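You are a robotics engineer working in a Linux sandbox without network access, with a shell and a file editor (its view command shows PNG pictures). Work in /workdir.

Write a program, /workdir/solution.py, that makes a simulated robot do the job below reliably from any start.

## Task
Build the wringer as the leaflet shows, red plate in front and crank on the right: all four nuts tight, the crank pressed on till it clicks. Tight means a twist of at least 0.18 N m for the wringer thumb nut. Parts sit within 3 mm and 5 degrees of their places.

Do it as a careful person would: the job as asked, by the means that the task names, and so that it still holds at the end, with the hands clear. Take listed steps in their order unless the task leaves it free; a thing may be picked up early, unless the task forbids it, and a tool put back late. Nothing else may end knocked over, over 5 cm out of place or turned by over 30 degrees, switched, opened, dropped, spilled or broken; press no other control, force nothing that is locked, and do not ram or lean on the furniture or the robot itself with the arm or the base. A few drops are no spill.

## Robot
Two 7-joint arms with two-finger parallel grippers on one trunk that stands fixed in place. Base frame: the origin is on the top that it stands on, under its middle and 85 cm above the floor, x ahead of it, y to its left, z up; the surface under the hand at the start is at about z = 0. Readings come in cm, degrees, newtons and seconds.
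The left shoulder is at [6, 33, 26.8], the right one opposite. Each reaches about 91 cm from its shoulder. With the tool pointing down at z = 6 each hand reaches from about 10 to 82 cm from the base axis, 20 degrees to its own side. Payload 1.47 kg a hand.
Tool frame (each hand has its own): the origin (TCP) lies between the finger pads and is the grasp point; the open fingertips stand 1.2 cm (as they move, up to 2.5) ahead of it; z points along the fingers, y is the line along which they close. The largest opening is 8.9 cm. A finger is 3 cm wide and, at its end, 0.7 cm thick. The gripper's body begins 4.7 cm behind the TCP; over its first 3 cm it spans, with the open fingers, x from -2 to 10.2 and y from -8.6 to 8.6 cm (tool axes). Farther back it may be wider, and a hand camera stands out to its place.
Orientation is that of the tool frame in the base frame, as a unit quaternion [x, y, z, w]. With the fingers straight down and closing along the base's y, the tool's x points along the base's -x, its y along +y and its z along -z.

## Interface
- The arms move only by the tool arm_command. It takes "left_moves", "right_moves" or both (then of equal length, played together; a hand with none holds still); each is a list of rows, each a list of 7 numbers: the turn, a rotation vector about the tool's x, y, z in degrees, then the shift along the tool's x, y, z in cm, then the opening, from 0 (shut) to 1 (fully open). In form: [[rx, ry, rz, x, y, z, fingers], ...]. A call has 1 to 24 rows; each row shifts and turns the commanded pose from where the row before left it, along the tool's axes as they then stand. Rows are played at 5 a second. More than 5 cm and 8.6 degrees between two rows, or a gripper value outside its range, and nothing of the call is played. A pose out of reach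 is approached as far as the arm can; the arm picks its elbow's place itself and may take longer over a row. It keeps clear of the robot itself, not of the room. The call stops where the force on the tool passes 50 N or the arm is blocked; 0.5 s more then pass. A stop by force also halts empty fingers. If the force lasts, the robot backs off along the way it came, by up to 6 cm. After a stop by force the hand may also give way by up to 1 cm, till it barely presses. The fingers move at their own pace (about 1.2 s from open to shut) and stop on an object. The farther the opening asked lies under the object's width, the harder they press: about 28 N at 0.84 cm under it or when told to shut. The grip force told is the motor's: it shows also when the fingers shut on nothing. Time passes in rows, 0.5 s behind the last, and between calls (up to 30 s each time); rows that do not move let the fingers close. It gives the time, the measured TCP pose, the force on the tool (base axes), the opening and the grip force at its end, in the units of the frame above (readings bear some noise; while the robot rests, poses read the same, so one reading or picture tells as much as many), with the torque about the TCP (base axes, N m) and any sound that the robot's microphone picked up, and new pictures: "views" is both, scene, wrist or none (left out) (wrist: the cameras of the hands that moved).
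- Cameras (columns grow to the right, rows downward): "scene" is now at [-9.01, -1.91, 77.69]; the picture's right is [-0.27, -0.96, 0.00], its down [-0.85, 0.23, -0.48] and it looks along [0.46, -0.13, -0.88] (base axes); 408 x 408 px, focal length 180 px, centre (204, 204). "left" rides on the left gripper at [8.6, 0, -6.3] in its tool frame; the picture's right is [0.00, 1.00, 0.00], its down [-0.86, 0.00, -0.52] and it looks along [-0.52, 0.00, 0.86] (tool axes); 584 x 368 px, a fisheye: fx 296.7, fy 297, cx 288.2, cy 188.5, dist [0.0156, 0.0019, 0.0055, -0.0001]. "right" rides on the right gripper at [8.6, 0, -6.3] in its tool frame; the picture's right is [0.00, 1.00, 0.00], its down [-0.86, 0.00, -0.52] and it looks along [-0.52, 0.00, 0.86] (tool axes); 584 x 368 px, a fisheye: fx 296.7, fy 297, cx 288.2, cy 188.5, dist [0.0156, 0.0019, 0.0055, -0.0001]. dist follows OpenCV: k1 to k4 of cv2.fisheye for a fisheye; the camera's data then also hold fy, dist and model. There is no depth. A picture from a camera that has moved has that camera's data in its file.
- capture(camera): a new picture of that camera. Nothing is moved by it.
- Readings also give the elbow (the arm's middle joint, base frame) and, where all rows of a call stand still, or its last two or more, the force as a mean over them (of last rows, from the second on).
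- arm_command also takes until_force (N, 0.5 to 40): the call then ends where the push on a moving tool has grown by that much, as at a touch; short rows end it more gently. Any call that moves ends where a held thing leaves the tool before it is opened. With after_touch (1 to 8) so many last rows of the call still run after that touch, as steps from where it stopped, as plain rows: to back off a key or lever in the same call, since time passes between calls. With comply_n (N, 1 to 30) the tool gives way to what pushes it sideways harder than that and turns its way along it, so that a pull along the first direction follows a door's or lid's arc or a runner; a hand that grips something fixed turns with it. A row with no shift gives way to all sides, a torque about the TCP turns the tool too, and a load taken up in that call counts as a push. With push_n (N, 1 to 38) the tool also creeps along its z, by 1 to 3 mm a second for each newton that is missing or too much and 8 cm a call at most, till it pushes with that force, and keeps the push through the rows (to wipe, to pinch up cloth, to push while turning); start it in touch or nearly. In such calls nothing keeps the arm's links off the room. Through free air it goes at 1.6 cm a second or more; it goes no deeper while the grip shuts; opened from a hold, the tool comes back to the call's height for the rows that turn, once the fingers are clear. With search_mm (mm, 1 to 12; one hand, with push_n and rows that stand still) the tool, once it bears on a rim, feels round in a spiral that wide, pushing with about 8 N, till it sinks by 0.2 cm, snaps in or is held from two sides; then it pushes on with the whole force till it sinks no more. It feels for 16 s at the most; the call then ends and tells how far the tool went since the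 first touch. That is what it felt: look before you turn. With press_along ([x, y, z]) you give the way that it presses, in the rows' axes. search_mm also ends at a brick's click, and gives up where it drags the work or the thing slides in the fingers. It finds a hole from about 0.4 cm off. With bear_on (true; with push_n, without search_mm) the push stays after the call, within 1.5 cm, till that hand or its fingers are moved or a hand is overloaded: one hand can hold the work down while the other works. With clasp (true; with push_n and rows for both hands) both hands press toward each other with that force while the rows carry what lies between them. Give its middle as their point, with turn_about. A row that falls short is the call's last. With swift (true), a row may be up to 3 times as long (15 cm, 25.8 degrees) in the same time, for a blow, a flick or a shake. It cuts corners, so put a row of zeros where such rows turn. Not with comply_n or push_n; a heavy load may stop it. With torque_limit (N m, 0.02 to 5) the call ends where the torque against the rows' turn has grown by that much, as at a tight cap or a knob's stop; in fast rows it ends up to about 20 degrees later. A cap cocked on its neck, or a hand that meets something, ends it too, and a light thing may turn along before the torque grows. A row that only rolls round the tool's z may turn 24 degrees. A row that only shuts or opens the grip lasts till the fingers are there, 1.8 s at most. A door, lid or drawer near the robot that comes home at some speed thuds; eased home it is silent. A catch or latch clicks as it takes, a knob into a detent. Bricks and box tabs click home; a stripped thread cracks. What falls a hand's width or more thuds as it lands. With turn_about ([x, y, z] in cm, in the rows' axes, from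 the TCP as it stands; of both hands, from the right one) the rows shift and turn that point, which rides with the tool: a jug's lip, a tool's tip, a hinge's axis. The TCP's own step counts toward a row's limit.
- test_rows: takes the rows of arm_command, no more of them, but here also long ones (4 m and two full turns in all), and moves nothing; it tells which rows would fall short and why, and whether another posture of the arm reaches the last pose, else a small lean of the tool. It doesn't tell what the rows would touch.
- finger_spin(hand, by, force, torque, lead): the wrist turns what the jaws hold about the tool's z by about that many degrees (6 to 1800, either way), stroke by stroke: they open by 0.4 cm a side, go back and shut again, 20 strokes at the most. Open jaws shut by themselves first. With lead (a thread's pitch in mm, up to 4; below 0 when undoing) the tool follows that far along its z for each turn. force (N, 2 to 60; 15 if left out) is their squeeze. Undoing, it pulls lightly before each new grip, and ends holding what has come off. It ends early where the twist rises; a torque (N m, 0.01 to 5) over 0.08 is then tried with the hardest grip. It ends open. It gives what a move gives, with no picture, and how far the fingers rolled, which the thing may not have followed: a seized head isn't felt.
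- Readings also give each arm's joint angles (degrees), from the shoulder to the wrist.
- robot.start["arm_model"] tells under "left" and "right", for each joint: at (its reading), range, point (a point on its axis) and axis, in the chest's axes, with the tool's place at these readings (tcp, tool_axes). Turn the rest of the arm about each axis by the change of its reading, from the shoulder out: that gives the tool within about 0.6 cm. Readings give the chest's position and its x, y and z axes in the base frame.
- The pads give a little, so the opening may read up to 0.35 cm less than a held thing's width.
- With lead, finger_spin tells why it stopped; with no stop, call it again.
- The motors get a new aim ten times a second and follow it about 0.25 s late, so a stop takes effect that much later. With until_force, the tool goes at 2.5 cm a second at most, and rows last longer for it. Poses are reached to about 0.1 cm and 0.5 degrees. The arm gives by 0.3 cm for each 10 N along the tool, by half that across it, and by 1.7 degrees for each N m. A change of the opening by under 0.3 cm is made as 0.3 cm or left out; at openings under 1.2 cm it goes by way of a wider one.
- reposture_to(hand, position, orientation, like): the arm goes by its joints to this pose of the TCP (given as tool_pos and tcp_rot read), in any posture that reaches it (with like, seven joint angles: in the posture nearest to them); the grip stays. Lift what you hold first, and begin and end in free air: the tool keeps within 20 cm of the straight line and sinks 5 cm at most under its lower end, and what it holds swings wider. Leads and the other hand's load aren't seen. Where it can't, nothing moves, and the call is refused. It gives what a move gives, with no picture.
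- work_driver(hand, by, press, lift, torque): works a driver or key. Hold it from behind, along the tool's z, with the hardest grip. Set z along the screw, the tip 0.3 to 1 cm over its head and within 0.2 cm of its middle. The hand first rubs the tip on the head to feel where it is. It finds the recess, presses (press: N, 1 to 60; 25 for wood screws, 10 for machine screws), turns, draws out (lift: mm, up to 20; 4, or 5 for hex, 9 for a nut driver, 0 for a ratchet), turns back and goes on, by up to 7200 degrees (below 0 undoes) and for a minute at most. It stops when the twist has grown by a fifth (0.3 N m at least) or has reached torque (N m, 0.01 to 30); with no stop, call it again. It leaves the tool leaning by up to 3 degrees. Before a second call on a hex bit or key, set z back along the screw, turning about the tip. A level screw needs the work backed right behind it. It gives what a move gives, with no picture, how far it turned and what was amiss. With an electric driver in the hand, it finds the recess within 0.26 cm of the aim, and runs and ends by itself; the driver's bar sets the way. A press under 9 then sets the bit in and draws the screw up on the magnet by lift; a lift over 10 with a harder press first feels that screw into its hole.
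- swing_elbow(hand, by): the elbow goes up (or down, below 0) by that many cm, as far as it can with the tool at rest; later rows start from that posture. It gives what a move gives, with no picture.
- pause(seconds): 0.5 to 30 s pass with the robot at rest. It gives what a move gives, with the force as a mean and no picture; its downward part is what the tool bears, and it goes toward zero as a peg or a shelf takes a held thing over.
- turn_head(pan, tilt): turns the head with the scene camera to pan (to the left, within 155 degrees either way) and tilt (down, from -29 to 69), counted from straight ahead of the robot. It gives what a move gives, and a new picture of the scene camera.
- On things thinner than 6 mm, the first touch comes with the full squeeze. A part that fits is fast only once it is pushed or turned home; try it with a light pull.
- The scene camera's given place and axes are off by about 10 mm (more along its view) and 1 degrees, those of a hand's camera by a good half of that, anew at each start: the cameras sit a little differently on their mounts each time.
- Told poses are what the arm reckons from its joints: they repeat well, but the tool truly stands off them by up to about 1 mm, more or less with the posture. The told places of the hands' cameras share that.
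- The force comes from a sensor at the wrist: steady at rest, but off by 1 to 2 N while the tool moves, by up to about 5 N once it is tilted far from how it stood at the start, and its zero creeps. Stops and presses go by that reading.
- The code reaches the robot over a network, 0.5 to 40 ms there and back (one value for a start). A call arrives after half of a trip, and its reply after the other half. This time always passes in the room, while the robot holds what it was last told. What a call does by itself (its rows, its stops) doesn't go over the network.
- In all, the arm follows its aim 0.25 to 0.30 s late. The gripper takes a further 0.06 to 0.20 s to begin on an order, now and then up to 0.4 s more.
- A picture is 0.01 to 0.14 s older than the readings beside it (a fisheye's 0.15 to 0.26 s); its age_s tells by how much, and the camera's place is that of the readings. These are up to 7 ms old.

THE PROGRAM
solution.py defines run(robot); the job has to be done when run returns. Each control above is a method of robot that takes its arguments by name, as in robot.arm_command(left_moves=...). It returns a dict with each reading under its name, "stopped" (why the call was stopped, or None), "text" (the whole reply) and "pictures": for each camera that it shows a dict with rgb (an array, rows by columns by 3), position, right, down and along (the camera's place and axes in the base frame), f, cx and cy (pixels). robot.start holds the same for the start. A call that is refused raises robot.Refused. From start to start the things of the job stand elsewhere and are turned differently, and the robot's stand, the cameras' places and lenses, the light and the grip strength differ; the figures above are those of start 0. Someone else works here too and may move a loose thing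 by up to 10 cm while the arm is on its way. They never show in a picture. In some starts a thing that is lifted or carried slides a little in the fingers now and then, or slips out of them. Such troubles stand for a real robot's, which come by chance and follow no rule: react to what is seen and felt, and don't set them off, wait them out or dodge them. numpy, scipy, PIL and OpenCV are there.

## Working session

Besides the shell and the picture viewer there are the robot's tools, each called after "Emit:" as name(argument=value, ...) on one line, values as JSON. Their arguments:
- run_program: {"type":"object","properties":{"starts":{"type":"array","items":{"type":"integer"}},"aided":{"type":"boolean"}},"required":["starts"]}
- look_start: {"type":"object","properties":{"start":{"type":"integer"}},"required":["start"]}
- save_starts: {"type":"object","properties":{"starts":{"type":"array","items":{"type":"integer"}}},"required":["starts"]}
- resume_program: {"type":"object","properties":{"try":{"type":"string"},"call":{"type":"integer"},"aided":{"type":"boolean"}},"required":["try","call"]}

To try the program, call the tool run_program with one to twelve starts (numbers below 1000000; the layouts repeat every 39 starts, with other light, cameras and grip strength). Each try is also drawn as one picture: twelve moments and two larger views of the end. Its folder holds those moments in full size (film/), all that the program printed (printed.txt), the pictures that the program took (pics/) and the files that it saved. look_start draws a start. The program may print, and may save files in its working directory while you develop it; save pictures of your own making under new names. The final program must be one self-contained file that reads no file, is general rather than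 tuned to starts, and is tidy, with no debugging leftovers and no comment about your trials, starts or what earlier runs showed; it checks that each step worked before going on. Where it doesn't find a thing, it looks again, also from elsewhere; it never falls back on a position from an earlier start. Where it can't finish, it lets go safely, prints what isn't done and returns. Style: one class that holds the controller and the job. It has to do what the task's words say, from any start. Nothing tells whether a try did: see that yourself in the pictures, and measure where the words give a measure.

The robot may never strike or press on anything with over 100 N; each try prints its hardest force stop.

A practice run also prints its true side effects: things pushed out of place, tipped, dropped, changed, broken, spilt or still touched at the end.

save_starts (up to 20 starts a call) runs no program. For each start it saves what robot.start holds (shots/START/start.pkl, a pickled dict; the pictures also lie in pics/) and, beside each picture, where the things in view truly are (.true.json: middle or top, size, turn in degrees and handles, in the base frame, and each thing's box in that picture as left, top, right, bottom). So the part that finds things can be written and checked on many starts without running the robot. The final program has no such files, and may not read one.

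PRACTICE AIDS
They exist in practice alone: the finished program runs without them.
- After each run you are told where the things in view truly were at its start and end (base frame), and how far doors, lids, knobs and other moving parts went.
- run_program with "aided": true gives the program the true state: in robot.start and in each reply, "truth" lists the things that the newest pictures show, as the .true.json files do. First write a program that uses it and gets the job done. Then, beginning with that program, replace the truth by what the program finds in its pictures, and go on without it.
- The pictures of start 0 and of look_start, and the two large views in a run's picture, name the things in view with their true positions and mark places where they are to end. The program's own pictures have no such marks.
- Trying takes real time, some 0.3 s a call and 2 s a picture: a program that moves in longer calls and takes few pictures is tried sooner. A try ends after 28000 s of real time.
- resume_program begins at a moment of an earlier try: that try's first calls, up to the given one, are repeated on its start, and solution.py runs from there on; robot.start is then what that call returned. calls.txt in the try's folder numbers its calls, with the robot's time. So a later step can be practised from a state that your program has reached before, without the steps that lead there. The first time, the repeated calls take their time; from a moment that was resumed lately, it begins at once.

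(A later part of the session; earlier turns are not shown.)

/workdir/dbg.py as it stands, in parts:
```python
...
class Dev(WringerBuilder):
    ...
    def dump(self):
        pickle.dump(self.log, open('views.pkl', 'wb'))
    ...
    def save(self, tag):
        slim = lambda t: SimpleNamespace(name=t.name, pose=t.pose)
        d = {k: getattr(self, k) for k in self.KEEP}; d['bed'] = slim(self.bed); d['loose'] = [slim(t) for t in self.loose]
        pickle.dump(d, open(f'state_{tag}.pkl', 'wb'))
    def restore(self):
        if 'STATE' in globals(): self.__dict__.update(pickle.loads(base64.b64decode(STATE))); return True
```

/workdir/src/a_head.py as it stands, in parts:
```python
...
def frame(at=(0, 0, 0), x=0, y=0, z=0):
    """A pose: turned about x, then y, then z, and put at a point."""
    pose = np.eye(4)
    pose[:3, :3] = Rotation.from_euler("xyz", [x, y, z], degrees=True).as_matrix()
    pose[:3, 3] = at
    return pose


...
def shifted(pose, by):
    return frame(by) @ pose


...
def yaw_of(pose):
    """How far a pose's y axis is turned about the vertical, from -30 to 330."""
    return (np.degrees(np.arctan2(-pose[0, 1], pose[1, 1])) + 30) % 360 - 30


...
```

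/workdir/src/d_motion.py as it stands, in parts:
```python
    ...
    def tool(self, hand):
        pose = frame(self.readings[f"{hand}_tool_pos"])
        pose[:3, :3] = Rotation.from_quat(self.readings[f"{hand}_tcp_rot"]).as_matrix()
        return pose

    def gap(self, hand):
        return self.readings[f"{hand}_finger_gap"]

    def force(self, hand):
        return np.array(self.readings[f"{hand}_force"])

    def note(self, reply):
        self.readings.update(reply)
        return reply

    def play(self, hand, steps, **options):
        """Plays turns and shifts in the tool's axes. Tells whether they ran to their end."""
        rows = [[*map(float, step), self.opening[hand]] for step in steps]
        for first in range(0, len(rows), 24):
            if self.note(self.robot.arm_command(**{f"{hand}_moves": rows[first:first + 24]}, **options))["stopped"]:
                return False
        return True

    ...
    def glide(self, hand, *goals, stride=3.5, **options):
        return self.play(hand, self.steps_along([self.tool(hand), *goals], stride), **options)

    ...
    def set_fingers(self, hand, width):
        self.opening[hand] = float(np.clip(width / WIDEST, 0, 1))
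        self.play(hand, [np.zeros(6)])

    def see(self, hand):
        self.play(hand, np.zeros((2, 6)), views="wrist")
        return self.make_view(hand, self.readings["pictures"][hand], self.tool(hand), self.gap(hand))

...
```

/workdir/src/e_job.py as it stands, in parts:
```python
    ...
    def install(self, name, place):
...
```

```bash
cd /workdir && cat mk.py dbg.py x2.py dev.py sv.py t5.py
```

```text
# mk.py runfile [state.pkl]
import sys,dev,base64,pickle
s=dev.build()+open('dbg.py').read()+open(sys.argv[1]).read()
if len(sys.argv)>2:
    b=open(sys.argv[2],'rb').read(); s+='\nSTATE=%r\n'%base64.b64encode(b); print('call',pickle.loads(b)['calls'])
open('solution.py','w').write(s)


import pickle, time, base64
np.set_printoptions(precision=2, suppress=True, linewidth=200)
class Dev(WringerBuilder):
    def __init__(self, robot):
        super().__init__(robot); self.log = []; self.calls = 0; self.tag = ''
    def note(self, reply):
        self.calls += 1
        if reply.get('stopped'): print('   [stop]', self.calls, reply['stopped'])
        for line in reply['text'].split('\n'):
            if any(k in line.lower() for k in ('sound', 'heard', 'short', 'thud', 'click')): print('   [text]', self.calls, line)
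        return super().note(reply)
    def make_view(self, hand, picture, tool, gap):
        v = super().make_view(hand, picture, tool, gap); v.number = len(self.log)
        self.log.append(dict(h=hand, pic=picture, p=tool[:3, 3], R=tool[:3, :3], gap=gap, j=self.readings[hand + '_joint angles'], mount=self.mount[hand].copy(), tag=self.tag, call=self.calls, bed=None if self.bed is None else self.bed.pose.copy()))
        return v
    def dump(self):
        pickle.dump(self.log, open('views.pkl', 'wb'))
    def say(self, what, found=None, *more):
        text = '' if found is None else f'{found.change} e{found.edges:.2f} h{found.holes:.2f} t{found.tint:.2f} s{found.seen:.2f}'
        print(f' [{self.calls}|v{len(self.log) - 1}] {what}', text, *[np.round(x, 2) if not isinstance(x, (str, bool)) else x for x in more])
        if found is not None and hasattr(found, 'debug'): self.log[-1].setdefault('fits', []).append((what, found.name, found.pose, found.debug))
    KEEP = ('opening', 'mount', 'balance', 'bed', 'loose', 'built', 'calls')
    def save(self, tag):
        slim = lambda t: SimpleNamespace(name=t.name, pose=t.pose)
        d = {k: getattr(self, k) for k in self.KEEP}; d['bed'] = slim(self.bed); d['loose'] = [slim(t) for t in self.loose]
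        pickle.dump(d, open(f'state_{tag}.pkl', 'wb'))
    def restore(self):
        if 'STATE' in globals(): self.__dict__.update(pickle.loads(base64.b64decode(STATE))); return True
def run(robot):
    w = Dev(robot); t0 = time.time()
    try:
        if not w.restore():
            w.survey(); print(len(w.loose), 'parts', w.bed.pose[:3, 3], time.time() - t0)
        for k, (name, place) in enumerate(STEPS):
            if k < len(w.built): continue
            w.save(k); print(f'== {k} {name} {place} call {w.calls} t {w.readings["time"]} real {time.time() - t0:.0f}')
            w.install(name, place)
    except Unfinished as e:
        print('unfinished', e)
    finally:
        w.dump()
# offline helpers
import numpy as np, cv2, pickle, glob, importlib, types, sys
np.set_printoptions(precision=3,suppress=True,linewidth=200)
def build(files=None):
    import os
    fs=sorted(glob.glob('/workdir/src/*.py'))
    src=''
    for f in fs:
        if f.endswith('b_vision.py') and not any(x.endswith('a_init.py') for x in fs): src+='\n\nclass WringerBuilder:\n'
        src+=open(f).read()
    return src
def module():
    m=types.ModuleType('sol'); exec(compile(build(),'sol','exec'),m.__dict__); return m
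def blank(m):
    w=m.WringerBuilder.__new__(m.WringerBuilder); w.balance={}; w.mount={h:np.zeros(7) for h in m.HANDS}; w.things=[]; w.built=[]; return w
def draw(view,fits,sc=3,crop=None,gain=1.0):
    im=cv2.resize(np.clip(view.image*gain,0,255).astype('uint8'),None,fx=sc,fy=sc,interpolation=cv2.INTER_CUBIC)
    allp=[]
    for f in fits:
        if not hasattr(f,'debug'): continue
        px,ac,miss,sharp,lab,_=f.debug; allp.append(px)
        for p,m,s in zip(px,miss,sharp):
            c=(0,255,0) if abs(m)<.5 and s>.02 else (255,255,0) if abs(m)<1.2 and s>.02 else (255,0,255)
            cv2.circle(im,tuple(int(v*8) for v in (p+.5)*sc-.5),8,c,-1,cv2.LINE_AA,3)
    if crop and allp:
        p=np.concatenate(allp); a=np.maximum(p.min(0)-crop,0).astype(int)*sc; b=(p.max(0)+crop).astype(int)*sc; im=im[a[1]:b[1],a[0]:b[0]]
    return np.ascontiguousarray(im[::-1,::-1])
from meas import sheet
import sys,pickle,numpy as np
from PIL import Image,ImageDraw
# sv.py pkl out scale cols idx[:x0,y0,x1,y1]...   (crop in rotated picture)
L=pickle.load(open(sys.argv[1],'rb')); out,sc,cols=sys.argv[2],float(sys.argv[3]),int(sys.argv[4])
ims=[]
for a in sys.argv[5:]:
    i,*c=a.split(':'); im=Image.fromarray(L[int(i)]['pic']['rgb']).rotate(180)
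    if c: im=im.crop(tuple(map(int,c[0].split(','))))
    im=im.resize((int(im.width*sc),int(im.height*sc)),Image.BICUBIC); ImageDraw.Draw(im).text((3,3),i,fill=(255,255,0)); ims.append(im)
w=max(i.width for i in ims);h=max(i.height for i in ims)
o=Image.new('RGB',(w*cols,h*((len(ims)+cols-1)//cols)))
for k,i in enumerate(ims): o.paste(i,(w*(k%cols),h*(k//cols)))
o.save(out)
# offline search check over the survey pictures of several starts
from dev import *
import json,time
m=module(); F=m.frame
NAMES={'wringer bed':'bed','bearing block':'block','blue spring':'spring','pressure plate':'plate','black roller':'black roller','cream roller':'cream roller','white drip pan':'pan','wringer bridge':'bridge','wringer thumb nut':'nut'}
def load(run):
    L=pickle.load(open(f'runs/{run}/views.pkl','rb')); w=blank(m)
    for v in L: w.mount[v['h']]=v['mount']
    vs=[]
    for v in L:
        T=F(v['p']);T[:3,:3]=v['R']; vs.append(w.make_view(v['h'],v['pic'],T,v['gap']))
    return w,vs,L
if __name__=='__main__':
  for s in sys.argv[1:]:
    w,vs,L=load(s); print('=====',s,w.balance)
    for n in m.SHAPES:
        if 'hole' in n: continue
        cl=[]
        for i,v in enumerate(vs):
            c=v.eye+v.axes[:,2]*(-v.eye[2]/v.axes[2,2])
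            for f in w.search(v,n,c,25):
                for k in cl:
                    if m.apart(k[0][1].pose,f.pose)<1.5: k.append((i,f));break
                else: cl.append([(i,f)])
        cl.sort(key=lambda k:-len(k))
        out=[]
        for k in cl:
            P=np.array([f.pose[:3,3] for i,f in k]); 
            out.append(f"{np.median(P,0).round(2)} n{len(k)} sd{np.abs(P-np.median(P,0)).max(0).round(2)} e{np.min([f.edges for i,f in k]):.2f}/{np.max([f.edges for i,f in k]):.2f} t{np.min([f.tint for i,f in k]):.2f}" if len(k)>2 else f"({P[0][0]:.0f},{P[0][1]:.0f} n{len(k)} e{k[0][1].edges:.2f})")
        print(n,' '.join(out))
```

```bash
cd /workdir && ls start0 start0/pics runs/010_start12 && cat runs/010_start12/printed.txt | tail -n 130
```

```text
runs/010_start12:
calls.txt
film
film.png
pics
printed.txt
solution.py
state_1.pkl
state_10.pkl
state_11.pkl
state_12.pkl
state_13.pkl
state_2.pkl
state_3.pkl
state_4.pkl
state_5.pkl
state_6.pkl
state_7.pkl
state_8.pkl
state_9.pkl
views.pkl

start0:
pics

start0/pics:
000_left.json
000_left.png
000_right.json
000_right.png
000_scene.json
000_scene.png
 [125|v10] in hand [ 0.05  0.08 -0.02 -0.04 -0.01  0.06] e0.77 h0.00 t0.16 s0.47
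 [125|v10] bed [-0.05 -0.05  0.    0.    0.   -0.52] e0.89 h0.00 t0.00 s0.05
 [127|v10] slide  True [-0.01 -0.1   0.46] [ 0.3  0.6 -4.4] [-0.09  0.04  0.  ]
   [stop] 132 stopped in row 10 (left hand): the force on the tool changed by as much as was asked; the commanded pose now lies on the row's line, as far along as the tool got
 [132|v10] seat  False [-0.04  0.01  0.07] [ 0.2  1.  -3.4] [-0.21  0.03 -0.01]
 [135|v11] bed [-0.04 -0.04  0.03 -0.    0.    0.25] e0.85 h0.00 t0.70 s0.69
 [135|v11] placed [-0.03  0.06 -0.13  1.06  0.03  0.03] e0.74 h0.00 t0.62 s0.84
== 4 block (0, 11.5, 5.9) call 135 t 278.6 real 131
 [137|v12] found [-0.   -0.    0.   -0.    0.04  0.  ] e0.96 h1.00 t0.95 s1.00 [-0.02  0.    0.  ]
 [146|v13] gripped  left 7.6 7.6 [ 0.1 -0.4 -3.2] [-0.05  0.07  0.  ]
 [146|v13] in hand [-0.01  0.01 -0.05 -0.12 -0.97  0.09] e0.88 h0.98 t0.96 s0.81
 [148|v14] in hand [ 0.1  -0.11 -0.03 -0.07 -0.53  0.14] e0.91 h1.00 t0.96 s0.90
 [148|v14] bed [-0.01  0.01 -0.    0.01 -0.01  0.03] e0.79 h0.00 t0.45 s0.52
 [153|v14] over  True [ 0.05  0.01 10.17] [ 0.1  0.5 -3. ] [-0.08  0.01  0.01]
 [154|v14] enter  True [0.05 0.02 8.7 ] [ 0.3 -0.4 -3.4] [-0.08  0.02  0.03]
 [155|v14] slide  True [-0.03 -0.01  1.06] [ 0.3 -0.2 -3.3] [-0.08  0.04 -0.01]
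 [158|v15] bed [ 0.    0.01 -0.01  0.01 -0.02  0.03] e0.85 h0.00 t0.57 s0.73
 [158|v15] placed [ 0.03 -0.05  0.1  -1.26  0.04  0.72] e0.91 h1.00 t0.94 s0.89
== 5 block (0, -11.5, 5.9) call 158 t 315.6 real 177
 [162|v16] found [-0.   -0.   -0.    0.01  0.05 -0.01] e0.98 h1.00 t1.00 s1.00 [ 0.   -0.02 -0.  ]
 [171|v17] gripped  right 7.6 7.6 [ 0.1  0.  -3.1] [-0.08  0.12  0.  ]
 [171|v17] in hand [ 0.02 -0.   -0.03  0.   -1.23  0.11] e0.91 h0.94 t0.99 s0.80
 [173|v18] in hand [ 0.07  0.02 -0.03 -0.13 -0.86  0.14] e0.81 h0.86 t0.98 s0.80
 [173|v18] bed [ 0.08  0.06 -0.01  0.04  0.02  0.23] e0.88 h0.00 t0.00 s0.54
 [178|v18] over  True [-0.06  0.   10.18] [ 0.8  0.4 -3.2] [-0.06  0.13  0.  ]
 [179|v18] enter  True [-0.02  0.01  8.74] [ 0.6  0.4 -3.4] [-0.05  0.1   0.  ]
 [180|v18] slide  True [-0.07  0.02  1.08] [ 1.8  0.4 -3.8] [-0.05  0.07  0.  ]
 [183|v19] bed [ 0.01  0.06 -0.    0.03  0.02 -0.03] e0.89 h0.00 t0.36 s0.73
 [183|v19] placed [-0.06  0.04  0.05  0.7  -0.19 -0.12] e0.96 h1.00 t1.00 s0.89
== 6 cream roller (0, 0, 9.3) call 183 t 356.7 real 228
 [185|v20] found [ 0.    0.   -0.   -0.   -0.03 -0.  ] e0.85 h0.00 t0.99 s0.77 [ 0.08 -0.03 -0.  ]
 [193|v21] gripped  right 3.76 3.76 [-0.1  0.2 -4.4] [-0.08  0.09  0.  ]
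 [193|v21] in hand [-0.06  0.   -0.06 -0.   -0.02 -0.03] e0.86 h0.00 t0.36 s0.43
 [195|v22] in hand [ 0.    0.01 -0.06 -0.   -0.06 -0.02] e0.86 h0.00 t0.63 s0.42
 [195|v22] bed [ 0.13 -0.05 -0.   -0.   -0.01  0.21] e0.70 h0.00 t0.00 s0.19
 [196|v22] slide  True [-0.03 -0.04  0.38] [ 0.   0.3 -4.5] [-0.09  0.11 -0.02]
   [stop] 199 stopped in row 8 (right hand): the force on the tool changed by as much as was asked; the commanded pose now lies on the row's line, as far along as the tool got
 [199|v22] seat  False [0.01 0.04 0.11] [ 0.7  0.6 -4.3] [-0.01  0.13 -0.03]
 [202|v23] bed [-0.14 -0.04 -0.01 -0.01  0.02 -0.3 ] e0.90 h0.00 t0.81 s0.68
 [202|v23] placed [ 0.12  0.03  0.21 -1.47 -0.05  0.39] e0.88 h0.00 t1.00 s0.68
== 7 plate (0, 11.5, 9.8) call 202 t 392.6 real 277
 [206|v24] found [ 0. -0.  0. -0. -0. -0.] e0.79 h1.00 t1.00 s1.00 [ 0.01 -0.02  0.  ]
 [215|v25] gripped  left 7.6 7.6 [ 0.2 -0.2 -1.2] [-0.01  0.08 -0.01]
 [215|v25] in hand [-0.   -0.01 -0.09 -0.06 -0.41  0.04] e0.96 h1.00 t1.00 s0.79
 [217|v26] in hand [ 0.11 -0.08 -0.05  0.08 -0.75 -0.03] e0.87 h0.98 t1.00 s0.81
 [217|v26] bed [-0.07 -0.03  0.   -0.   -0.02 -0.17] e0.84 h0.00 t0.31 s0.59
 [218|v26] over  True [-0.01 -0.05  6.29] [ 0.6  0.4 -1.3] [-0.07  0.07  0.  ]
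 [219|v26] enter  True [0.   0.08 4.88] [ 0.3  0.  -1.2] [-0.08  0.   -0.01]
 [220|v26] slide  True [-0.03 -0.02  0.51] [ 0.5 -0.1 -1.4] [0.02 0.05 0.01]
   [stop] 221 stopped in row 8 (left hand): the force on the tool changed by as much as was asked; the commanded pose now lies on the row's line, as far along as the tool got
 [221|v26] seat  False [ 0.03 -0.08  0.14] [0.1 0.6 0. ] [-0.04  0.02  0.  ]
 [224|v27] bed [-0.01  0.03 -0.    0.01 -0.02 -0.  ] e0.85 h0.00 t0.51 s0.70
 [224|v27] placed [ 0.04 -0.01  0.17 -0.76  0.11  0.12] e0.94 h0.95 t1.00 s0.89
== 8 plate (0, -11.5, 9.8) call 224 t 430.1 real 331
 [228|v28] found [-0. -0.  0. -0.  0.  0.] e0.93 h1.00 t1.00 s1.00 [-0.06 -0.    0.  ]
 [234|v29] gripped  right 7.6 7.6 [-0.1  0.1 -1.4] [-0.1   0.14  0.  ]
 [234|v29] in hand [-0.1   0.01  0.13 -0.11 -1.8   0.12] e0.83 h0.81 t1.00 s0.81
 [236|v30] in hand [-0.1   0.02  0.15 -0.06 -0.26  0.02] e0.79 h0.74 t0.94 s0.81
 [236|v30] bed [0.07 0.08 0.   0.01 0.02 0.27] e0.87 h0.00 t0.04 s0.59
 [240|v30] over  True [-0.01  0.05  6.29] [ 1.   0.6 -1.2] [-0.09  0.16  0.  ]
 [241|v30] enter  True [0.05 0.08 4.94] [0.6 4.3 0.3] [-0.01  0.18 -0.1 ]
   [stop] 242 stopped in row 5 (right hand): the force on the tool changed by as much as was asked; the commanded pose now lies on the row's line, as far along as the tool got
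 [242|v30] slide  False [0.09 0.05 3.95] [ 0.9  4.4 -0.1] [-0.04  0.15 -0.09]
   [stop] 243 stopped in row 4 (right hand): the force on the tool changed by as much as was asked; the commanded pose now lies on the row's line, as far along as the tool got
 [243|v30] seat  False [0.09 0.05 3.95] [1.  1.2 0.3] [-0.11  0.2  -0.01]
 [246|v31] bed [ 0.01  0.02  0.01  0.    0.01 -0.02] e0.87 h0.00 t0.33 s0.71
 [246|v31] placed [-0.03 -0.04  0.05  0.09 -0.2   0.33] e0.99 h1.00 t0.99 s0.89
== 9 spring (-2.6, -11.5, 10.8) call 246 t 466.7 real 384
 [248|v32] found [-0.  0.  0. -0. -0. -0.] e0.86 h0.75 t1.00 s1.00 [-0.09  0.05  0.  ]
 [254|v33] gripped  right 1.63 1.63 [ 0.1  0.  -0.5] [-0.11  0.17  0.  ]
 [254|v33] in hand [ 0.08 -0.05 -0.06 -0.02 -0.61  0.  ] e0.62 h0.50 t1.00 s0.58
 [256|v34] in hand [ 0.12  0.03 -0.04 -0.09 -0.84 -0.  ] e0.80 h0.70 t0.95 s0.58
 [256|v34] bed [-0.02 -0.03  0.    0.02  0.02  0.05] e0.89 h0.00 t0.00 s0.54
 [261|v34] over  True [ 0.01 -0.08  5.29] [ 1.1  0.7 -0.5] [-0.11  0.18  0.  ]
 [262|v34] enter  True [-0.04  0.03  3.87] [ 0.9  0.4 -0.3] [-0.11  0.15  0.01]
 [263|v34] slide  True [0.03 0.03 0.52] [ 1.   0.5 -0.2] [-0.1   0.17  0.  ]
   [stop] 264 stopped in row 9 (right hand): the force on the tool changed by as much as was asked; the commanded pose now lies on the row's line, as far along as the tool got
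 [264|v34] seat  False [0.03 0.01 0.14] [0.8 0.6 0.4] [-0.1   0.16  0.01]
 [267|v35] bed [ 0.01 -0.01  0.01  0.    0.02 -0.03] e0.91 h0.00 t0.26 s0.68
 [267|v35] placed [ 0.01 -0.03 -0.06  0.26 -0.33 -0.  ] e0.72 h0.73 t0.99 s0.87
== 10 spring (-2.6, 11.5, 10.8) call 267 t 501.7 real 424
 [271|v36] found [ 0.   -0.    0.   -0.01 -0.   -0.  ] e0.92 h0.88 t1.00 s1.00 [0.03 0.   0.  ]
 [280|v37] gripped  left 1.63 1.63 [-0.1 -0.1 -0.3] [-0.04  0.    0.  ]
 [280|v37] in hand [-0.01  0.01  0.04  0.   -0.87  0.  ] e0.67 h0.48 t0.97 s0.57
 [282|v38] in hand [ 0.08 -0.11  0.07  0.11 -1.08 -0.  ] e0.79 h0.71 t1.00 s0.75
 [282|v38] bed [-0.06 -0.03 -0.01 -0.01 -0.01 -0.22] e0.77 h0.00 t0.21 s0.60
 [284|v38] over  True [-0.01  0.    5.3 ] [ 0.   0.  -0.9] [-0.01 -0.02 -0.01]
 [285|v38] enter  True [ 0.05 -0.05  3.77] [-1.3 -2.5 -0.1] [-0.07  0.02  0.  ]
   [stop] 286 stopped in row 4 (left hand): the force on the tool changed by as much as was asked; the commanded pose now lies on the row's line, as far along as the tool got
 [286|v38] slide  False [ 0.01 -0.05  2.97] [-0.1 -0.9 -0.4] [-0.03  0.01  0.  ]
   [stop] 287 stopped in row 4 (left hand): the force on the tool changed by as much as was asked; the commanded pose now lies on the row's line, as far along as the tool got
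 [287|v38] seat  False [ 0.04 -0.05  2.97] [-0.4 -0.7 -0.4] [-0.08  0.    0.  ]
 [290|v39] bed [ 0.01 -0.06 -0.01 -0.01 -0.    0.05] e0.78 h0.00 t0.58 s0.68
 [290|v39] placed [-0.2  -0.09  0.24  0.25 -0.52 -0.  ] e0.28 h0.51 t0.15 s0.81
== 11 spring (2.6, -11.5, 10.8) call 290 t 537.2 real 470
 [294|v40] found [ 0.    0.    0.    0.01 -0.   -0.  ] e0.74 h0.44 t1.00 s1.00 [-0.04  0.02  0.  ]
 [303|v41] gripped  right 1.63 1.63 [ 0.   0.1 -0.5] [-0.09  0.16  0.  ]
 [303|v41] in hand [ 0.04 -0.06 -0.08 -0.02 -0.37  0.  ] e0.74 h0.55 t0.99 s0.57
 [305|v42] in hand [ 0.07  0.04  0.06 -0.04 -0.86 -0.  ] e0.73 h0.55 t0.93 s0.56
 [305|v42] bed [0.05 0.13 0.   0.02 0.01 0.1 ] e0.87 h0.00 t0.00 s0.60
 [310|v42] over  True [ 0.03 -0.03  5.33] [ 0.9  0.7 -0.3] [-0.1   0.15  0.  ]
 [311|v42] enter  True [0.06 0.01 3.79] [ 1.2  0.8 -0.3] [-0.12  0.19  0.  ]
 [312|v42] slide  True [0.02 0.02 0.45] [ 1.3  0.6 -0.1] [-0.09  0.2   0.  ]
   [stop] 313 stopped in row 7 (right hand): the force on the tool changed by as much as was asked; the commanded pose now lies on the row's line, as far along as the tool got
 [313|v42] seat  False [-0.   -0.01  0.05] [1.  0.7 0.3] [-0.1   0.18  0.  ]
 [316|v43] bed [ 0.   -0.    0.03 -0.   -0.01 -0.01] e0.90 h0.00 t0.43 s0.60
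 [316|v43] placed [-0.   -0.04 -0.03  0.65 -0.43 -0.  ] e0.82 h0.64 t1.00 s0.87
== 12 spring (2.6, 11.5, 10.8) call 316 t 577.9 real 511
 [320|v44] found [-0.   -0.    0.   -0.01 -0.   -0.  ] e0.90 h0.81 t1.00 s1.00 [ 0.02 -0.    0.  ]
 [325|v45] gripped  left 1.63 1.63 [-0.3 -0.3 -0.4] [ 0.03 -0.03  0.  ]
 [325|v45] in hand [-0.06  0.03  0.1  -0.01 -0.63  0.  ] e0.68 h0.79 t0.95 s0.56
 [327|v46] in hand [ 0.11 -0.12 -0.02 -0.01 -0.79 -0.  ] e0.76 h0.64 t0.98 s0.75
 [327|v46] bed [-0.08 -0.09 -0.   -0.01 -0.01 -0.2 ] e0.75 h0.00 t0.53 s0.60
 [328|v46] over  True [ 0.02 -0.01  5.27] [-0.1  0.2 -0.8] [-0.02 -0.03  0.01]
 [329|v46] enter  True [0.01 0.01 3.8 ] [ 0.   0.2 -0.5] [-0.03 -0.02  0.  ]
 [330|v46] slide  True [-0.01  0.03  0.5 ] [-0.3  0.  -0.5] [-0.01 -0.07  0.  ]
   [stop] 331 stopped in row 11 (left hand): the force on the tool changed by as much as was asked; the commanded pose now lies on the row's line, as far along as the tool got
 [331|v46] seat  False [0.06 0.   0.1 ] [-0.2  0.2  0.1] [-0.01 -0.02  0.  ]
 [334|v47] bed [-0.03  0.02  0.    0.01 -0.   -0.13] e0.72 h0.00 t0.27 s0.57
 [334|v47] placed [ 0.06  0.03 -0.07 -0.58  0.24  0.  ] e0.79 h0.64 t1.00 s0.88
== 13 bridge (0, 0, 13.0) call 334 t 612.1 real 553
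 [336|v48] found [ 0.   -0.    0.   -0.    0.03  0.  ] e0.94 h1.00 t0.95 s1.00 [ 0.09 -0.02  0.  ]
 [347|v49] gripped  left 2.81 2.81 [ 0.2  0.6 -4.7] [-0.07 -0.13 -0.01]
 [347|v49] in hand [ 0.03 -0.06 -0.06 -0.13  0.45 -0.13] e0.77 h0.48 t0.88 s0.51
 [349|v50] in hand [ 0.08  0.09 -0.1  -0.03  0.26 -0.19] e0.71 h0.39 t0.86 s0.53
 [349|v50] bed [ 0.05 -0.03  0.02  0.   -0.    0.15] e0.73 h0.00 t0.53 s0.40
 [354|v50] over  True [-0.09  0.02  3.14] [ 0.2  0.4 -5.4] [-0.18  0.04  0.  ]
   [stop] 355 stopped in row 13 (left hand): the force on the tool changed by as much as was asked; the commanded pose now lies on the row's line, as far along as the tool got
 [355|v50] enter  False [ 0.01 -0.01  1.76] [ 0.1 -1.  -5.7] [-0.17  0.    0.03]
unfinished bridge
```

View /workdir/start0/pics/000_scene.png

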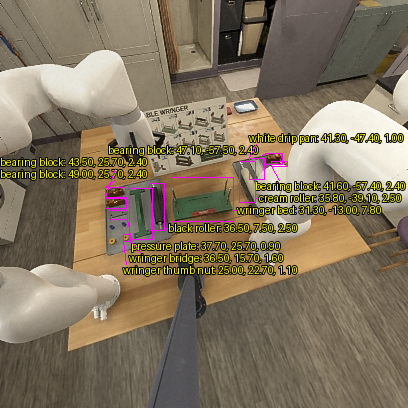

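```bash
cd /workdir && python sv.py runs/010_start12/views.pkl v/a.png 1.3 2 48 49 50 51 && ls v | head -100
```

```text
a.png
b.png
c.png
```

View /workdir/v/a.png

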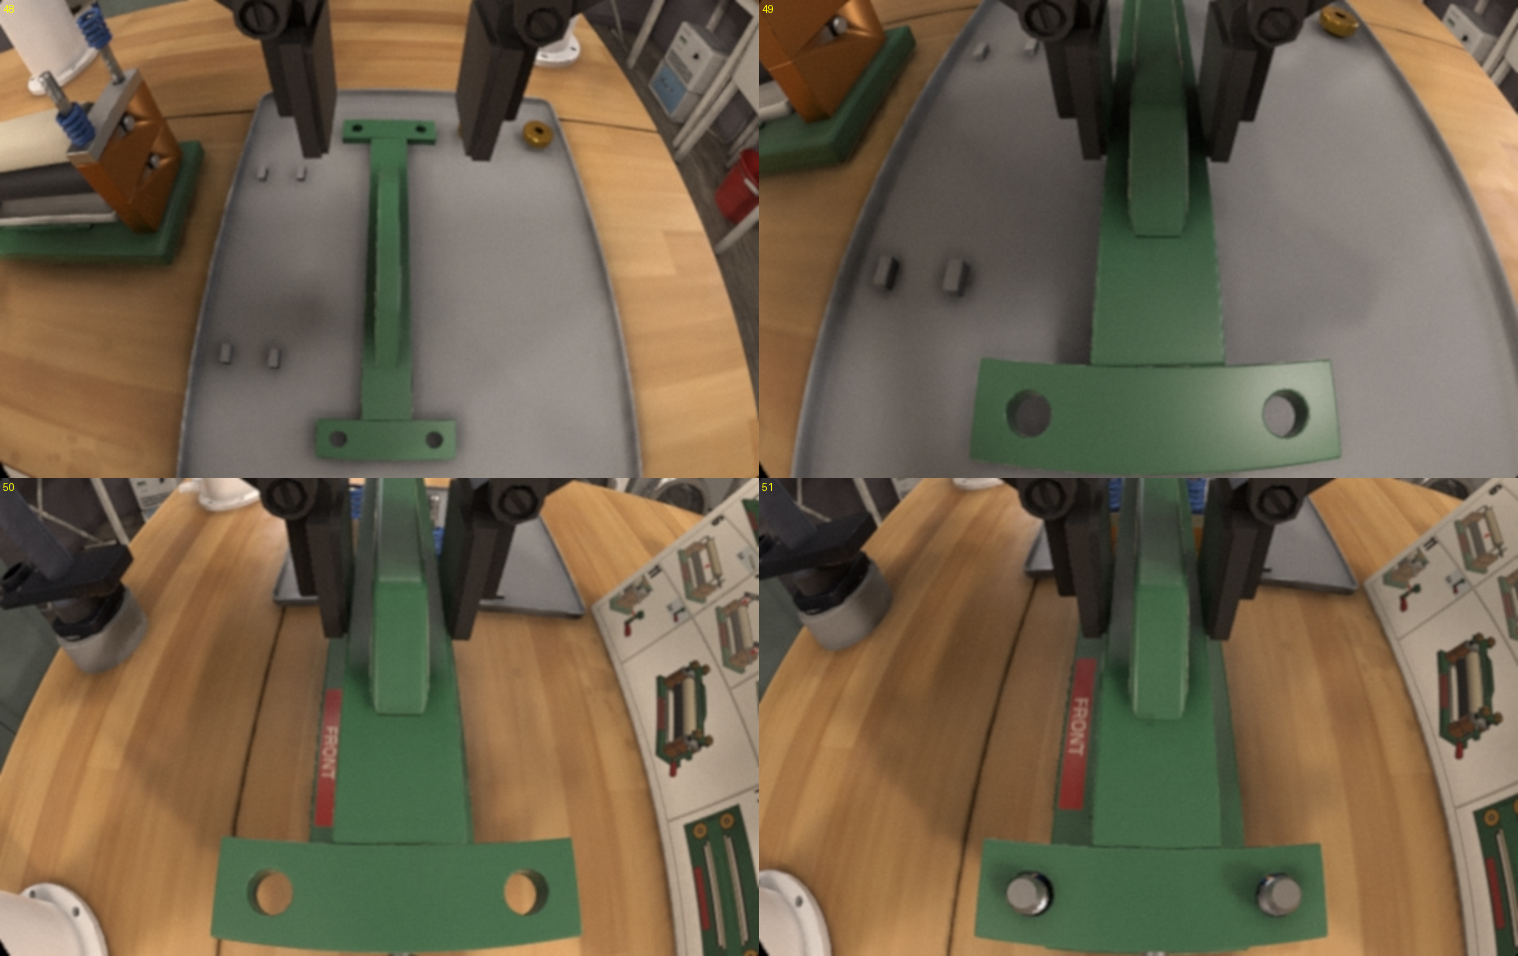

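```bash
cd /workdir && ls runs runs/004* runs/005* runs/006* runs/007* | head -80; cat shots/1/pics/*right*.true.json | head -c 1500
```

```text
runs:
002_start1
004_start1
005_start1
006_start1
007_start1
008_start1
008_start10
008_start12
008_start16
008_start19
008_start2
008_start21
008_start30
009_start12
010_start12

runs/004_start1:
calls.txt
film
film.png
pics
printed.txt
solution.py

runs/005_start1:
calls.txt
film
film.png
pics
printed.txt
solution.py
views.pkl

runs/006_start1:
calls.txt
film
film.png
pics
printed.txt
solution.py
views.pkl

runs/007_start1:
calls.txt
film
film.png
pics
printed.txt
solution.py
views.pkl
{"time_s": 0.0, "things": [{"name": "wringer bed", "centre": [32.1, -12.6, 7.8], "size": [27.0, 11.0, 15.6], "yaw": -90.0, "tilt": 0, "foot_top_z": [0.0, 15.6], "box": [532, 131, 635, 247]}, {"name": "bearing block", "centre": [49.0, 25.7, 2.4], "size": [2.0, 7.6, 3.9], "yaw": 0.0, "tilt": 0, "foot_top_z": [0.4, 4.3], "box": [622, 224, 635, 242]}, {"name": "blue spring", "centre": [31.5, 23.0, 1.5], "size": [1.7, 1.7, 2.2], "yaw": -90.0, "tilt": 0, "foot_top_z": [0.4, 2.6]}, {"name": "bearing block", "centre": [43.5, 25.7, 2.4], "size": [2.0, 7.6, 3.9], "yaw": 0.0, "tilt": 0, "foot_top_z": [0.4, 4.3], "box": [632, 210, 636, 217]}, {"name": "blue spring", "centre": [31.5, 28.2, 1.5], "size": [1.7, 1.7, 2.2], "yaw": -90.0, "tilt": 0, "foot_top_z": [0.4, 2.6]}, {"name": "pressure plate", "centre": [37.7, 25.7, 0.9], "size": [2.0, 7.6, 1.0], "yaw": 0.0, "tilt": 0, "foot_top_z": [0.4, 1.4]}, {"name": "black roller", "centre": [36.5, 7.5, 2.5], "size": [3.8, 3.8, 25.6], "yaw": -90.0, "tilt": 90, "foot_top_z": [0.6, 4.4], "box": [603, 156, 636, 240]}, {"name": "bearing block", "centre": [49.0, -57.7, 2.4], "size": [2.0, 7.6, 3.9], "yaw": 0.0, "tilt":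 0, "foot_top_z": [0.4, 4.3], "box": [332, 250, 387, 278]}, {"name": "blue spring", "centre": [31.5, -55.0, 1.5], "size": [1.7, 1.7, 2.2], "yaw": -90.0, "tilt": 0, "foot_top_z": [0.4, 2.6], "box": [387, 149, 404, 167]}, {"name": "bearing block", "centre": [43.5, -57.7, 2.4], "size": [2.0, 7.6, 3.9], "yaw": 0.0, "tilt": 0, "foot_top_z": [
```

```bash
cd /workdir && cat > x3.py <<'EOF'
def run(robot):
    w = Dev(robot); w.restore(); w.calls = 355; h = 'left'; w.opening[h] = 0
    try:
        p0 = w.tool(h)
        for k in range(22):
            w.play(h, [[0,0,0,0,0,0.1], np.zeros(6), np.zeros(6)])
            print(k, w.tool(h)[:3, 3] - p0[:3, 3], w.force(h), w.readings[h + '_wrist_torque'])
            if w.force(h)[2] > 12: break
        w.see(h)
        print(w.readings['text'][:900])
    finally:
        w.dump()
EOF
python mk.py x3.py runs/010_start12/state_13.pkl; sed -n 345,360p runs/010_start12/calls.txt | cut -c1-200
```

```text
call 334
345 631.5 s arm_command
346 632.9 s arm_command
347 633.9 s arm_command
348 638.5 s arm_command
349 639.4 s arm_command
350 640.3 s arm_command
351 641.1 s arm_command
352 641.8 s arm_command
353 642.6 s arm_command
354 643.3 s arm_command
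355 646.5 s arm_command
356 647.4 s arm_command
```

Emit:
resume_program(try="010_start12", call=355)

```text
start 12: the program ran to its end; ended at 673 s after 23 calls; force stops 0; side effects: wr bridge is still touched; picture: runs/011_start12/film.png
truly, at the start (base frame, cm): wringer bed middle [32.5, -13.3, 7.8], turned -88.0 degrees; bearing block middle [49.0, 25.7, 2.4], turned 0.0 degrees; blue spring middle [31.5, 23.0, 1.5], turned -90.0 degrees; bearing block middle [43.5, 25.7, 2.4], turned 0.0 degrees; blue spring middle [31.5, 28.2, 1.5], turned -90.0 degrees; pressure plate middle [37.7, 25.7, 0.9], turned 0.0 degrees; black roller middle [36.5, 7.5, 2.5], turned -90.0 degrees; bearing block middle [48.5, -57.7, 2.4], turned -1.0 degrees; blue spring middle [31.0, -54.7, 1.5], turned -91.0 degrees; bearing block middle [43.0, -57.6, 2.4], turned -1.0 degrees; blue spring middle [31.0, -59.9, 1.5], turned -91.0 degrees; pressure plate middle [37.2, -57.5, 0.9], turned -1.0 degrees; cream roller middle [37.0, -39.3, 2.5], turned -91.0 degrees; white drip pan middle [42.6, -47.6, 1.0], turned -1.0 degrees; wringer bridge middle [36.5, 15.7, 1.6], turned 0.0 degrees; wringer thumb nut middle [25.0, 22.7, 1.1], turned -90.0 degrees
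truly, at the end (base frame, cm): wringer bed middle [32.5, -13.3, 7.8], turned -88.0 degrees; bearing block middle [32.2, -1.8, 8.0], turned 92.0 degrees; blue spring middle [29.5, -1.9, 12.0], turned 1.0 degrees; bearing block middle [32.1, -1.8, 4.1], turned 92.0 degrees; blue spring middle [34.8, -1.8, 12.0], turned 2.0 degrees; pressure plate middle [32.2, -1.9, 10.4], turned 92.0 degrees; black roller middle [32.4, -13.2, 5.4], turned -178.0 degrees; bearing block middle [32.9, -24.8, 8.0], turned -88.0 degrees; blue spring middle [35.4, -24.8, 12.0], turned -179.0 degrees; bearing block middle [32.8, -24.9, 4.1], turned -88.0 degrees; blue spring middle [30.2, -24.9, 12.0], turned -178.0 degrees; pressure plate middle [32.8, -24.9, 10.4], turned -88.0 degrees; cream roller middle [32.7, -14.6, 9.3], turned -178.0 degrees; white drip pan middle [32.5, -13.4, 2.7], turned -88.0 degrees; wringer bridge middle [32.6, -13.3, 14.3], turned -88.0 degrees; wringer thumb nut middle [25.0, 22.7, 1.1], turned -90.0 degrees
0 [ 0.08  0.   -0.06] [ 0.1  0.1 -5. ] [-0.17, 0.0, 0.0]
1 [ 0.08 -0.01 -0.11] [ 0.1  0.1 -5. ] [-0.17, 0.0, 0.0]
2 [ 0.06  0.   -0.27] [-0.3 -0.4 -5.2] [-0.09, -0.05, 0.01]
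3 [ 0.09 -0.03 -0.35] [ 0.  0. -5.] [-0.14, -0.01, 0.01]
4 [ 0.08  0.01 -0.47] [-0.2 -0.2 -4.8] [-0.14, -0.02, 0.04]
5 [ 0.09  0.01 -0.53] [-0.2  0.2 -5.1] [-0.15, -0.02, 0.05]
6 [ 0.07 -0.02 -0.67] [-0.4  0.2 -4.8] [-0.19, -0.02, 0.05]
7 [ 0.1  -0.01 -0.74] [-0.4 -0.1 -5. ] [-0.18, -0.03, 0.05]
8 [ 0.09  0.   -0.84] [-0.3  0.2 -5.1] [-0.16, -0.03, 0.04]
9 [ 0.08 -0.03 -0.93] [-0.4  0.2 -5.1] [-0.17, -0.05, 0.03]
10 [ 0.08  0.   -0.97] [-0.4  0.3 -4.3] [-0.22, -0.01, 0.03]
11 [ 0.08 -0.02 -1.05] [-1.3  0.  -2.7] [-0.36, -0.06, 0.04]
12 [ 0.09 -0.05 -1.15] [-0.7  0.2 -2.9] [-0.35, -0.06, -0.01]
13 [ 0.09 -0.03 -1.29] [-0.8 -0.1 -2.9] [-0.34, -0.08, -0.02]
14 [ 0.09  0.02 -1.33] [-1.5 -0.5 -2.1] [-0.39, -0.06, 0.01]
15 [ 0.08  0.01 -1.4 ] [-1.2  0.4 -2.2] [-0.37, -0.1, -0.01]
16 [ 0.11 -0.06 -1.55] [-0.7  0.  -2. ] [-0.49, -0.05, 0.0]
17 [ 0.09  0.   -1.55] [-1.7  0.9 -1.2] [-0.47, -0.01, 0.02]
18 [ 0.09 -0.02 -1.55] [-1.6  2.1  2. ] [-0.28, -0.01, -0.03]
19 [ 0.09 -0.02 -1.55] [-2.   3.3  3.9] [-0.3, 0.0, -0.04]
20 [ 0.09 -0.03 -1.55] [-2.2  4.2  5.8] [-0.26, 0.05, -0.04]
21 [ 0.09 -0.03 -1.55] [-2.5  2.7  6.8] [-0.22, 0.03, 0.0]
time: 672.9
left_tool_pos: [32.65, -16.42, 15.86]
left_tcp_rot: [0.717, -0.697, -0.004, 0.0]
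left_force: [-2.4, 2.5, 6.7]
left_mean force: [-2.49, 2.61, 6.72]
left_wrist_torque: [-0.2, 0.05, -0.01]
left_finger_gap: 2.81
left_finger_force: 27.9
left_joint angles: [22.3, 29.1, 46.9, 99.8, -23.5, 61.9, -11.2]
left_elbow: [20.62, 22.9, 50.7]
right_tool_pos: [40.02, -32.98, 31.96]
right_tcp_rot: [1.0, -0.001, 0.0, 0.001]
right_force: [1.2, 0.6, 0.4]
right_mean force: [1.18, 0.57, 0.39]
right_wrist_torque: [-0.1, 0.19, 0.0]
right_finger_gap: 2.84
right_finger_force: 0.0
right_joint angles: [-1.2, -27.1, 1.0, 127.6, 0.4, 79.5, -0.3]
right_elbow: [-2.61, -32.67, 55.32]
left joints allow a turn about the tool's z of: [180.0, -200.0]
chest position: [0.01, 0.0, 26.8]
chest axes: [[1.0, 0.0, 0.0001], [0.0, 1.0, -0.0001], [-0.0001, 0.0001, 1.0]]
head pan, tilt: [-17.0, 67.0]
```

```bash
cd /workdir && cat > x3.py <<'EOF'
def run(robot):
    w = Dev(robot); w.restore(); w.calls = 378; h = 'left'; w.opening[h] = 0
    try:
        w.set_fingers(h, 4.0)
        w.glide(h, shifted(w.tool(h), 6 * Z))
        w.built.append(('bridge', frame((0, 0, 13.1))))
        w.save(14)
        w.install('nut', (-2.6, -11.5, 13.9))
    except Unfinished: pass
    finally:
        w.dump()
EOF
python mk.py x3.py runs/010_start12/state_13.pkl; tail -n 2 runs/011_start12/calls.txt
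```

```text
call 334
377 671.9 s arm_command
378 672.9 s arm_command
```

Emit:
resume_program(try="011_start12", call=378)

```text
start 12: the program ran to its end; ended at 873 s after 27 calls; force stops 0; side effects: wr nut11 is still touched; picture: runs/012_start12/film.png
truly, at the start (base frame, cm): wringer bed middle [32.5, -13.3, 7.8], turned -88.0 degrees; bearing block middle [49.0, 25.7, 2.4], turned 0.0 degrees; blue spring middle [31.5, 23.0, 1.5], turned -90.0 degrees; bearing block middle [43.5, 25.7, 2.4], turned 0.0 degrees; blue spring middle [31.5, 28.2, 1.5], turned -90.0 degrees; pressure plate middle [37.7, 25.7, 0.9], turned 0.0 degrees; black roller middle [36.5, 7.5, 2.5], turned -90.0 degrees; bearing block middle [48.5, -57.7, 2.4], turned -1.0 degrees; blue spring middle [31.0, -54.7, 1.5], turned -91.0 degrees; bearing block middle [43.0, -57.6, 2.4], turned -1.0 degrees; blue spring middle [31.0, -59.9, 1.5], turned -91.0 degrees; pressure plate middle [37.2, -57.5, 0.9], turned -1.0 degrees; cream roller middle [37.0, -39.3, 2.5], turned -91.0 degrees; white drip pan middle [42.6, -47.6, 1.0], turned -1.0 degrees; wringer bridge middle [36.5, 15.7, 1.6], turned 0.0 degrees; wringer thumb nut middle [25.0, 22.7, 1.1], turned -90.0 degrees
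truly, at the end (base frame, cm): wringer bed middle [32.5, -13.3, 7.8], turned -88.0 degrees; bearing block middle [32.2, -1.8, 8.0], turned 92.0 degrees; blue spring middle [29.5, -1.9, 12.0], turned 1.0 degrees; bearing block middle [32.1, -1.8, 4.1], turned 92.0 degrees; blue spring middle [34.8, -1.8, 12.0], turned 2.0 degrees; pressure plate middle [32.2, -1.9, 10.4], turned 92.0 degrees; black roller middle [32.4, -13.2, 5.4], turned -178.0 degrees; bearing block middle [32.9, -24.8, 7.9], turned -88.0 degrees; blue spring middle [35.4, -24.8, 12.0], turned -179.0 degrees; bearing block middle [32.8, -24.9, 4.1], turned -88.0 degrees; blue spring middle [30.2, -24.9, 12.0], turned -179.0 degrees; pressure plate middle [32.8, -24.9, 10.4], turned -88.0 degrees; cream roller middle [32.6, -14.6, 9.3], turned -178.0 degrees; white drip pan middle [32.5, -13.4, 2.7], turned -88.0 degrees; wringer bridge middle [32.5, -13.3, 14.3], turned -88.0 degrees; wringer thumb nut middle [25.0, 22.7, 1.1], turned -90.0 degrees
 [384|v0] found [-0.  0. -0. -0.  0.  0.] e0.91 h1.00 t1.00 s1.00 [-0.04  0.06 -0.  ]
   [stop] 389 stopped in row 5 (right hand): the force on the tool changed by as much as was asked; the commanded pose now lies on the row's line, as far along as the tool got
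 [392|v1] gripped  right 2.69 2.69 [-0.4 -1.  -2.2] [-0.07  0.17  0.  ]
 [392|v1] in hand [ 0.07  0.   -0.03  0.02 -0.22 -0.  ] e0.85 h0.69 t0.98 s0.75
 [394|v2] in hand [ 0.08  0.03 -0.04 -0.03  0.05 -0.  ] e1.00 h1.00 t0.75 s0.73
 [394|v2] bed [ 0.09  0.06  0.01 -0.    0.03  0.45] e0.93 h0.00 t0.03 s0.57
 [399|v2] over  True [-0.03 -0.01  2.23] [ 1.2  0.4 -0.1] [-0.06  0.19  0.  ]
   [stop] 400 stopped in row 16 (right hand): the force on the tool changed by as much as was asked; the commanded pose now lies on the row's line, as far along as the tool got
 [400|v2] touch  False [ 0.01 -0.    0.78] [1.6 0.3 0.9] [-0.09  0.12 -0.01]
time: 772.9
left_tool_pos: [40.04, 32.87, 32.01]
left_tcp_rot: [1.0, -0.001, -0.002, -0.001]
left_force: [0.0, -0.2, -0.7]
left_mean force: [-0.02, -0.27, -0.73]
left_wrist_torque: [0.03, -0.02, 0.0]
left_finger_gap: 3.96
left_finger_force: 0.1
left_joint angles: [-0.2, -26.9, 0.4, 127.3, 0.1, 79.8, 0.0]
left_elbow: [-2.59, 32.9, 55.3]
right_tool_pos: [30.25, -24.94, 17.44]
right_tcp_rot: [-0.018,
 [402|v3] spun  True [ 0.02 -0.13  0.41] [1.2 0.4 0.5] [-0.07  0.19  0.01]
time: 835.0
left_tool_pos: [40.04, 32.87, 32.01]
left_tcp_rot: [1.0, -0.001, -0.002, -0.001]
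left_force: [0.1, -0.3, -0.7]
left_mean force: [0.04, -0.24, -0.77]
left_wrist_torque: [0.04, -0.01, 0.0]
left_finger_gap: 3.96
left_finger_force: 0.0
left_joint angles: [-0.2, -26.9, 0.4, 127.3, 0.1, 79.8, 0.0]
left_elbow: [-2.59, 32.9, 55.3]
right_tool_pos: [30.24, -24.94, 17.03]
right_tcp_rot: [-0.01, 1
 [403|v3] spun  True [ 0.01 -0.13  0.  ] [1.2 0.5 0.8] [-0.09  0.18  0.01]
   [stop] 404 the twist at the wrist rose to the torque asked for
time: 871.1
left_tool_pos: [40.04, 32.87, 32.01]
left_tcp_rot: [1.0, -0.001, -0.002, -0.001]
left_force: [0.1, -0.2, -0.8]
left_mean force: [0.11, -0.22, -0.74]
left_wrist_torque: [0.04, -0.01, 0.0]
left_finger_gap: 3.96
left_finger_force: 0.0
left_joint angles: [-0.2, -26.9, 0.4, 127.3, 0.1, 79.8, 0.0]
left_elbow: [-2.59, 32.9, 55.3]
right_tool_pos: [30.24, -24.97, 16.92]
right_tcp_rot: [0.743, -
 [404|v3] spun  True [ 0.01 -0.16 -0.11] [1.1 0.5 0.5] [-0.08  0.18  0.01]
```

```bash
cd /workdir && cat runs/012_start12/calls.txt | tail -n 30; python sv.py runs/012_start12/views.pkl v/a.png 1.0 3 0 1 2 3 4
```

```text
376 670.7 s arm_command
377 671.9 s arm_command
378 672.9 s arm_command
379 674.9 s arm_command
380 675.8 s arm_command
381 677.3 s arm_command
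382 679.9 s reposture_to
383 683.4 s arm_command
384 684.4 s arm_command
385 688.5 s arm_command
386 689.2 s arm_command
387 690.0 s arm_command
388 690.7 s arm_command
389 692.3 s arm_command
390 693.4 s arm_command
391 694.8 s arm_command
392 695.8 s arm_command
393 700.0 s arm_command
394 700.9 s arm_command
395 701.8 s arm_command
396 702.6 s arm_command
397 703.3 s arm_command
398 704.1 s arm_command
399 704.9 s arm_command
400 708.8 s arm_command
401 709.7 s arm_command
402 772.9 s finger_spin
403 835.0 s finger_spin
404 871.1 s finger_spin
405 872.7 s arm_command
```

View /workdir/v/a.png

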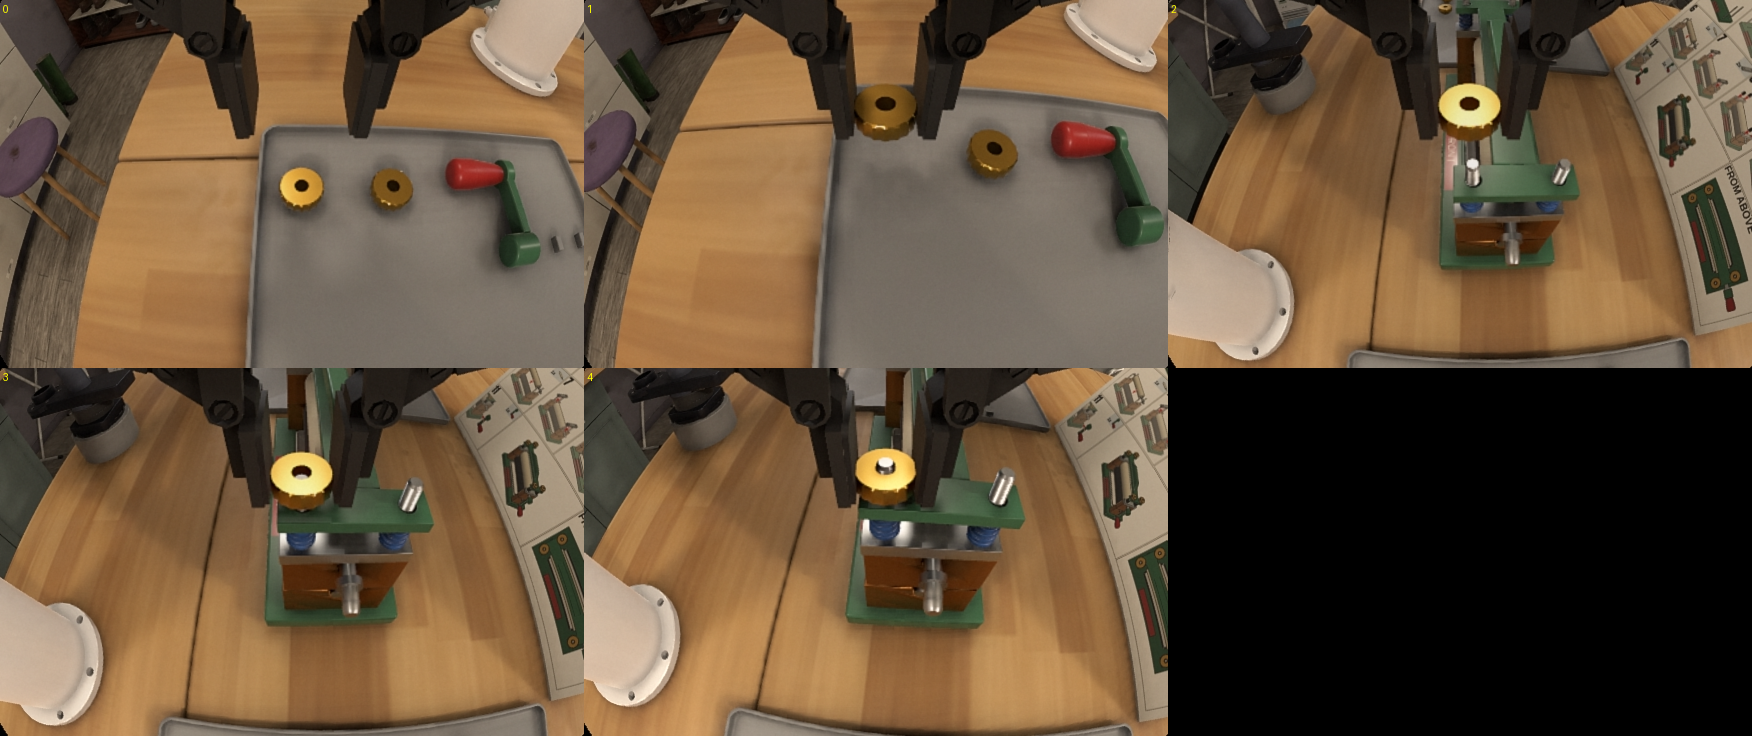

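```bash
cd /workdir && cat > x3.py <<'EOF'
def run(robot):
    w = Dev(robot); w.restore(); w.calls = 403; h = 'right'; w.opening[h] = 0
    t0 = time.time()
    try:
        r = w.note(robot.finger_spin(hand=h, by=1800, force=15, torque=0.25, lead=1.25))
        print([l for l in r['text'].split('\n') if not l.startswith(('left', 'chest', 'head'))], time.time() - t0); print([k for k in r if not k.startswith(('left', 'right'))])
        w.set_fingers(h, 0)
        y0 = yaw_of(w.tool(h))
        for k in range(14):
            w.play(h, [[0,0,2,0,0,0], np.zeros(6), np.zeros(6)])
            print(k, round(yaw_of(w.tool(h)) - y0, 1), w.force(h), w.readings[h + '_wrist_torque'], w.gap(h), w.readings[h + '_finger_force'])
    finally:
        w.dump()
EOF
python mk.py x3.py runs/012_start12/state_14.pkl
```

```text
call 380
```

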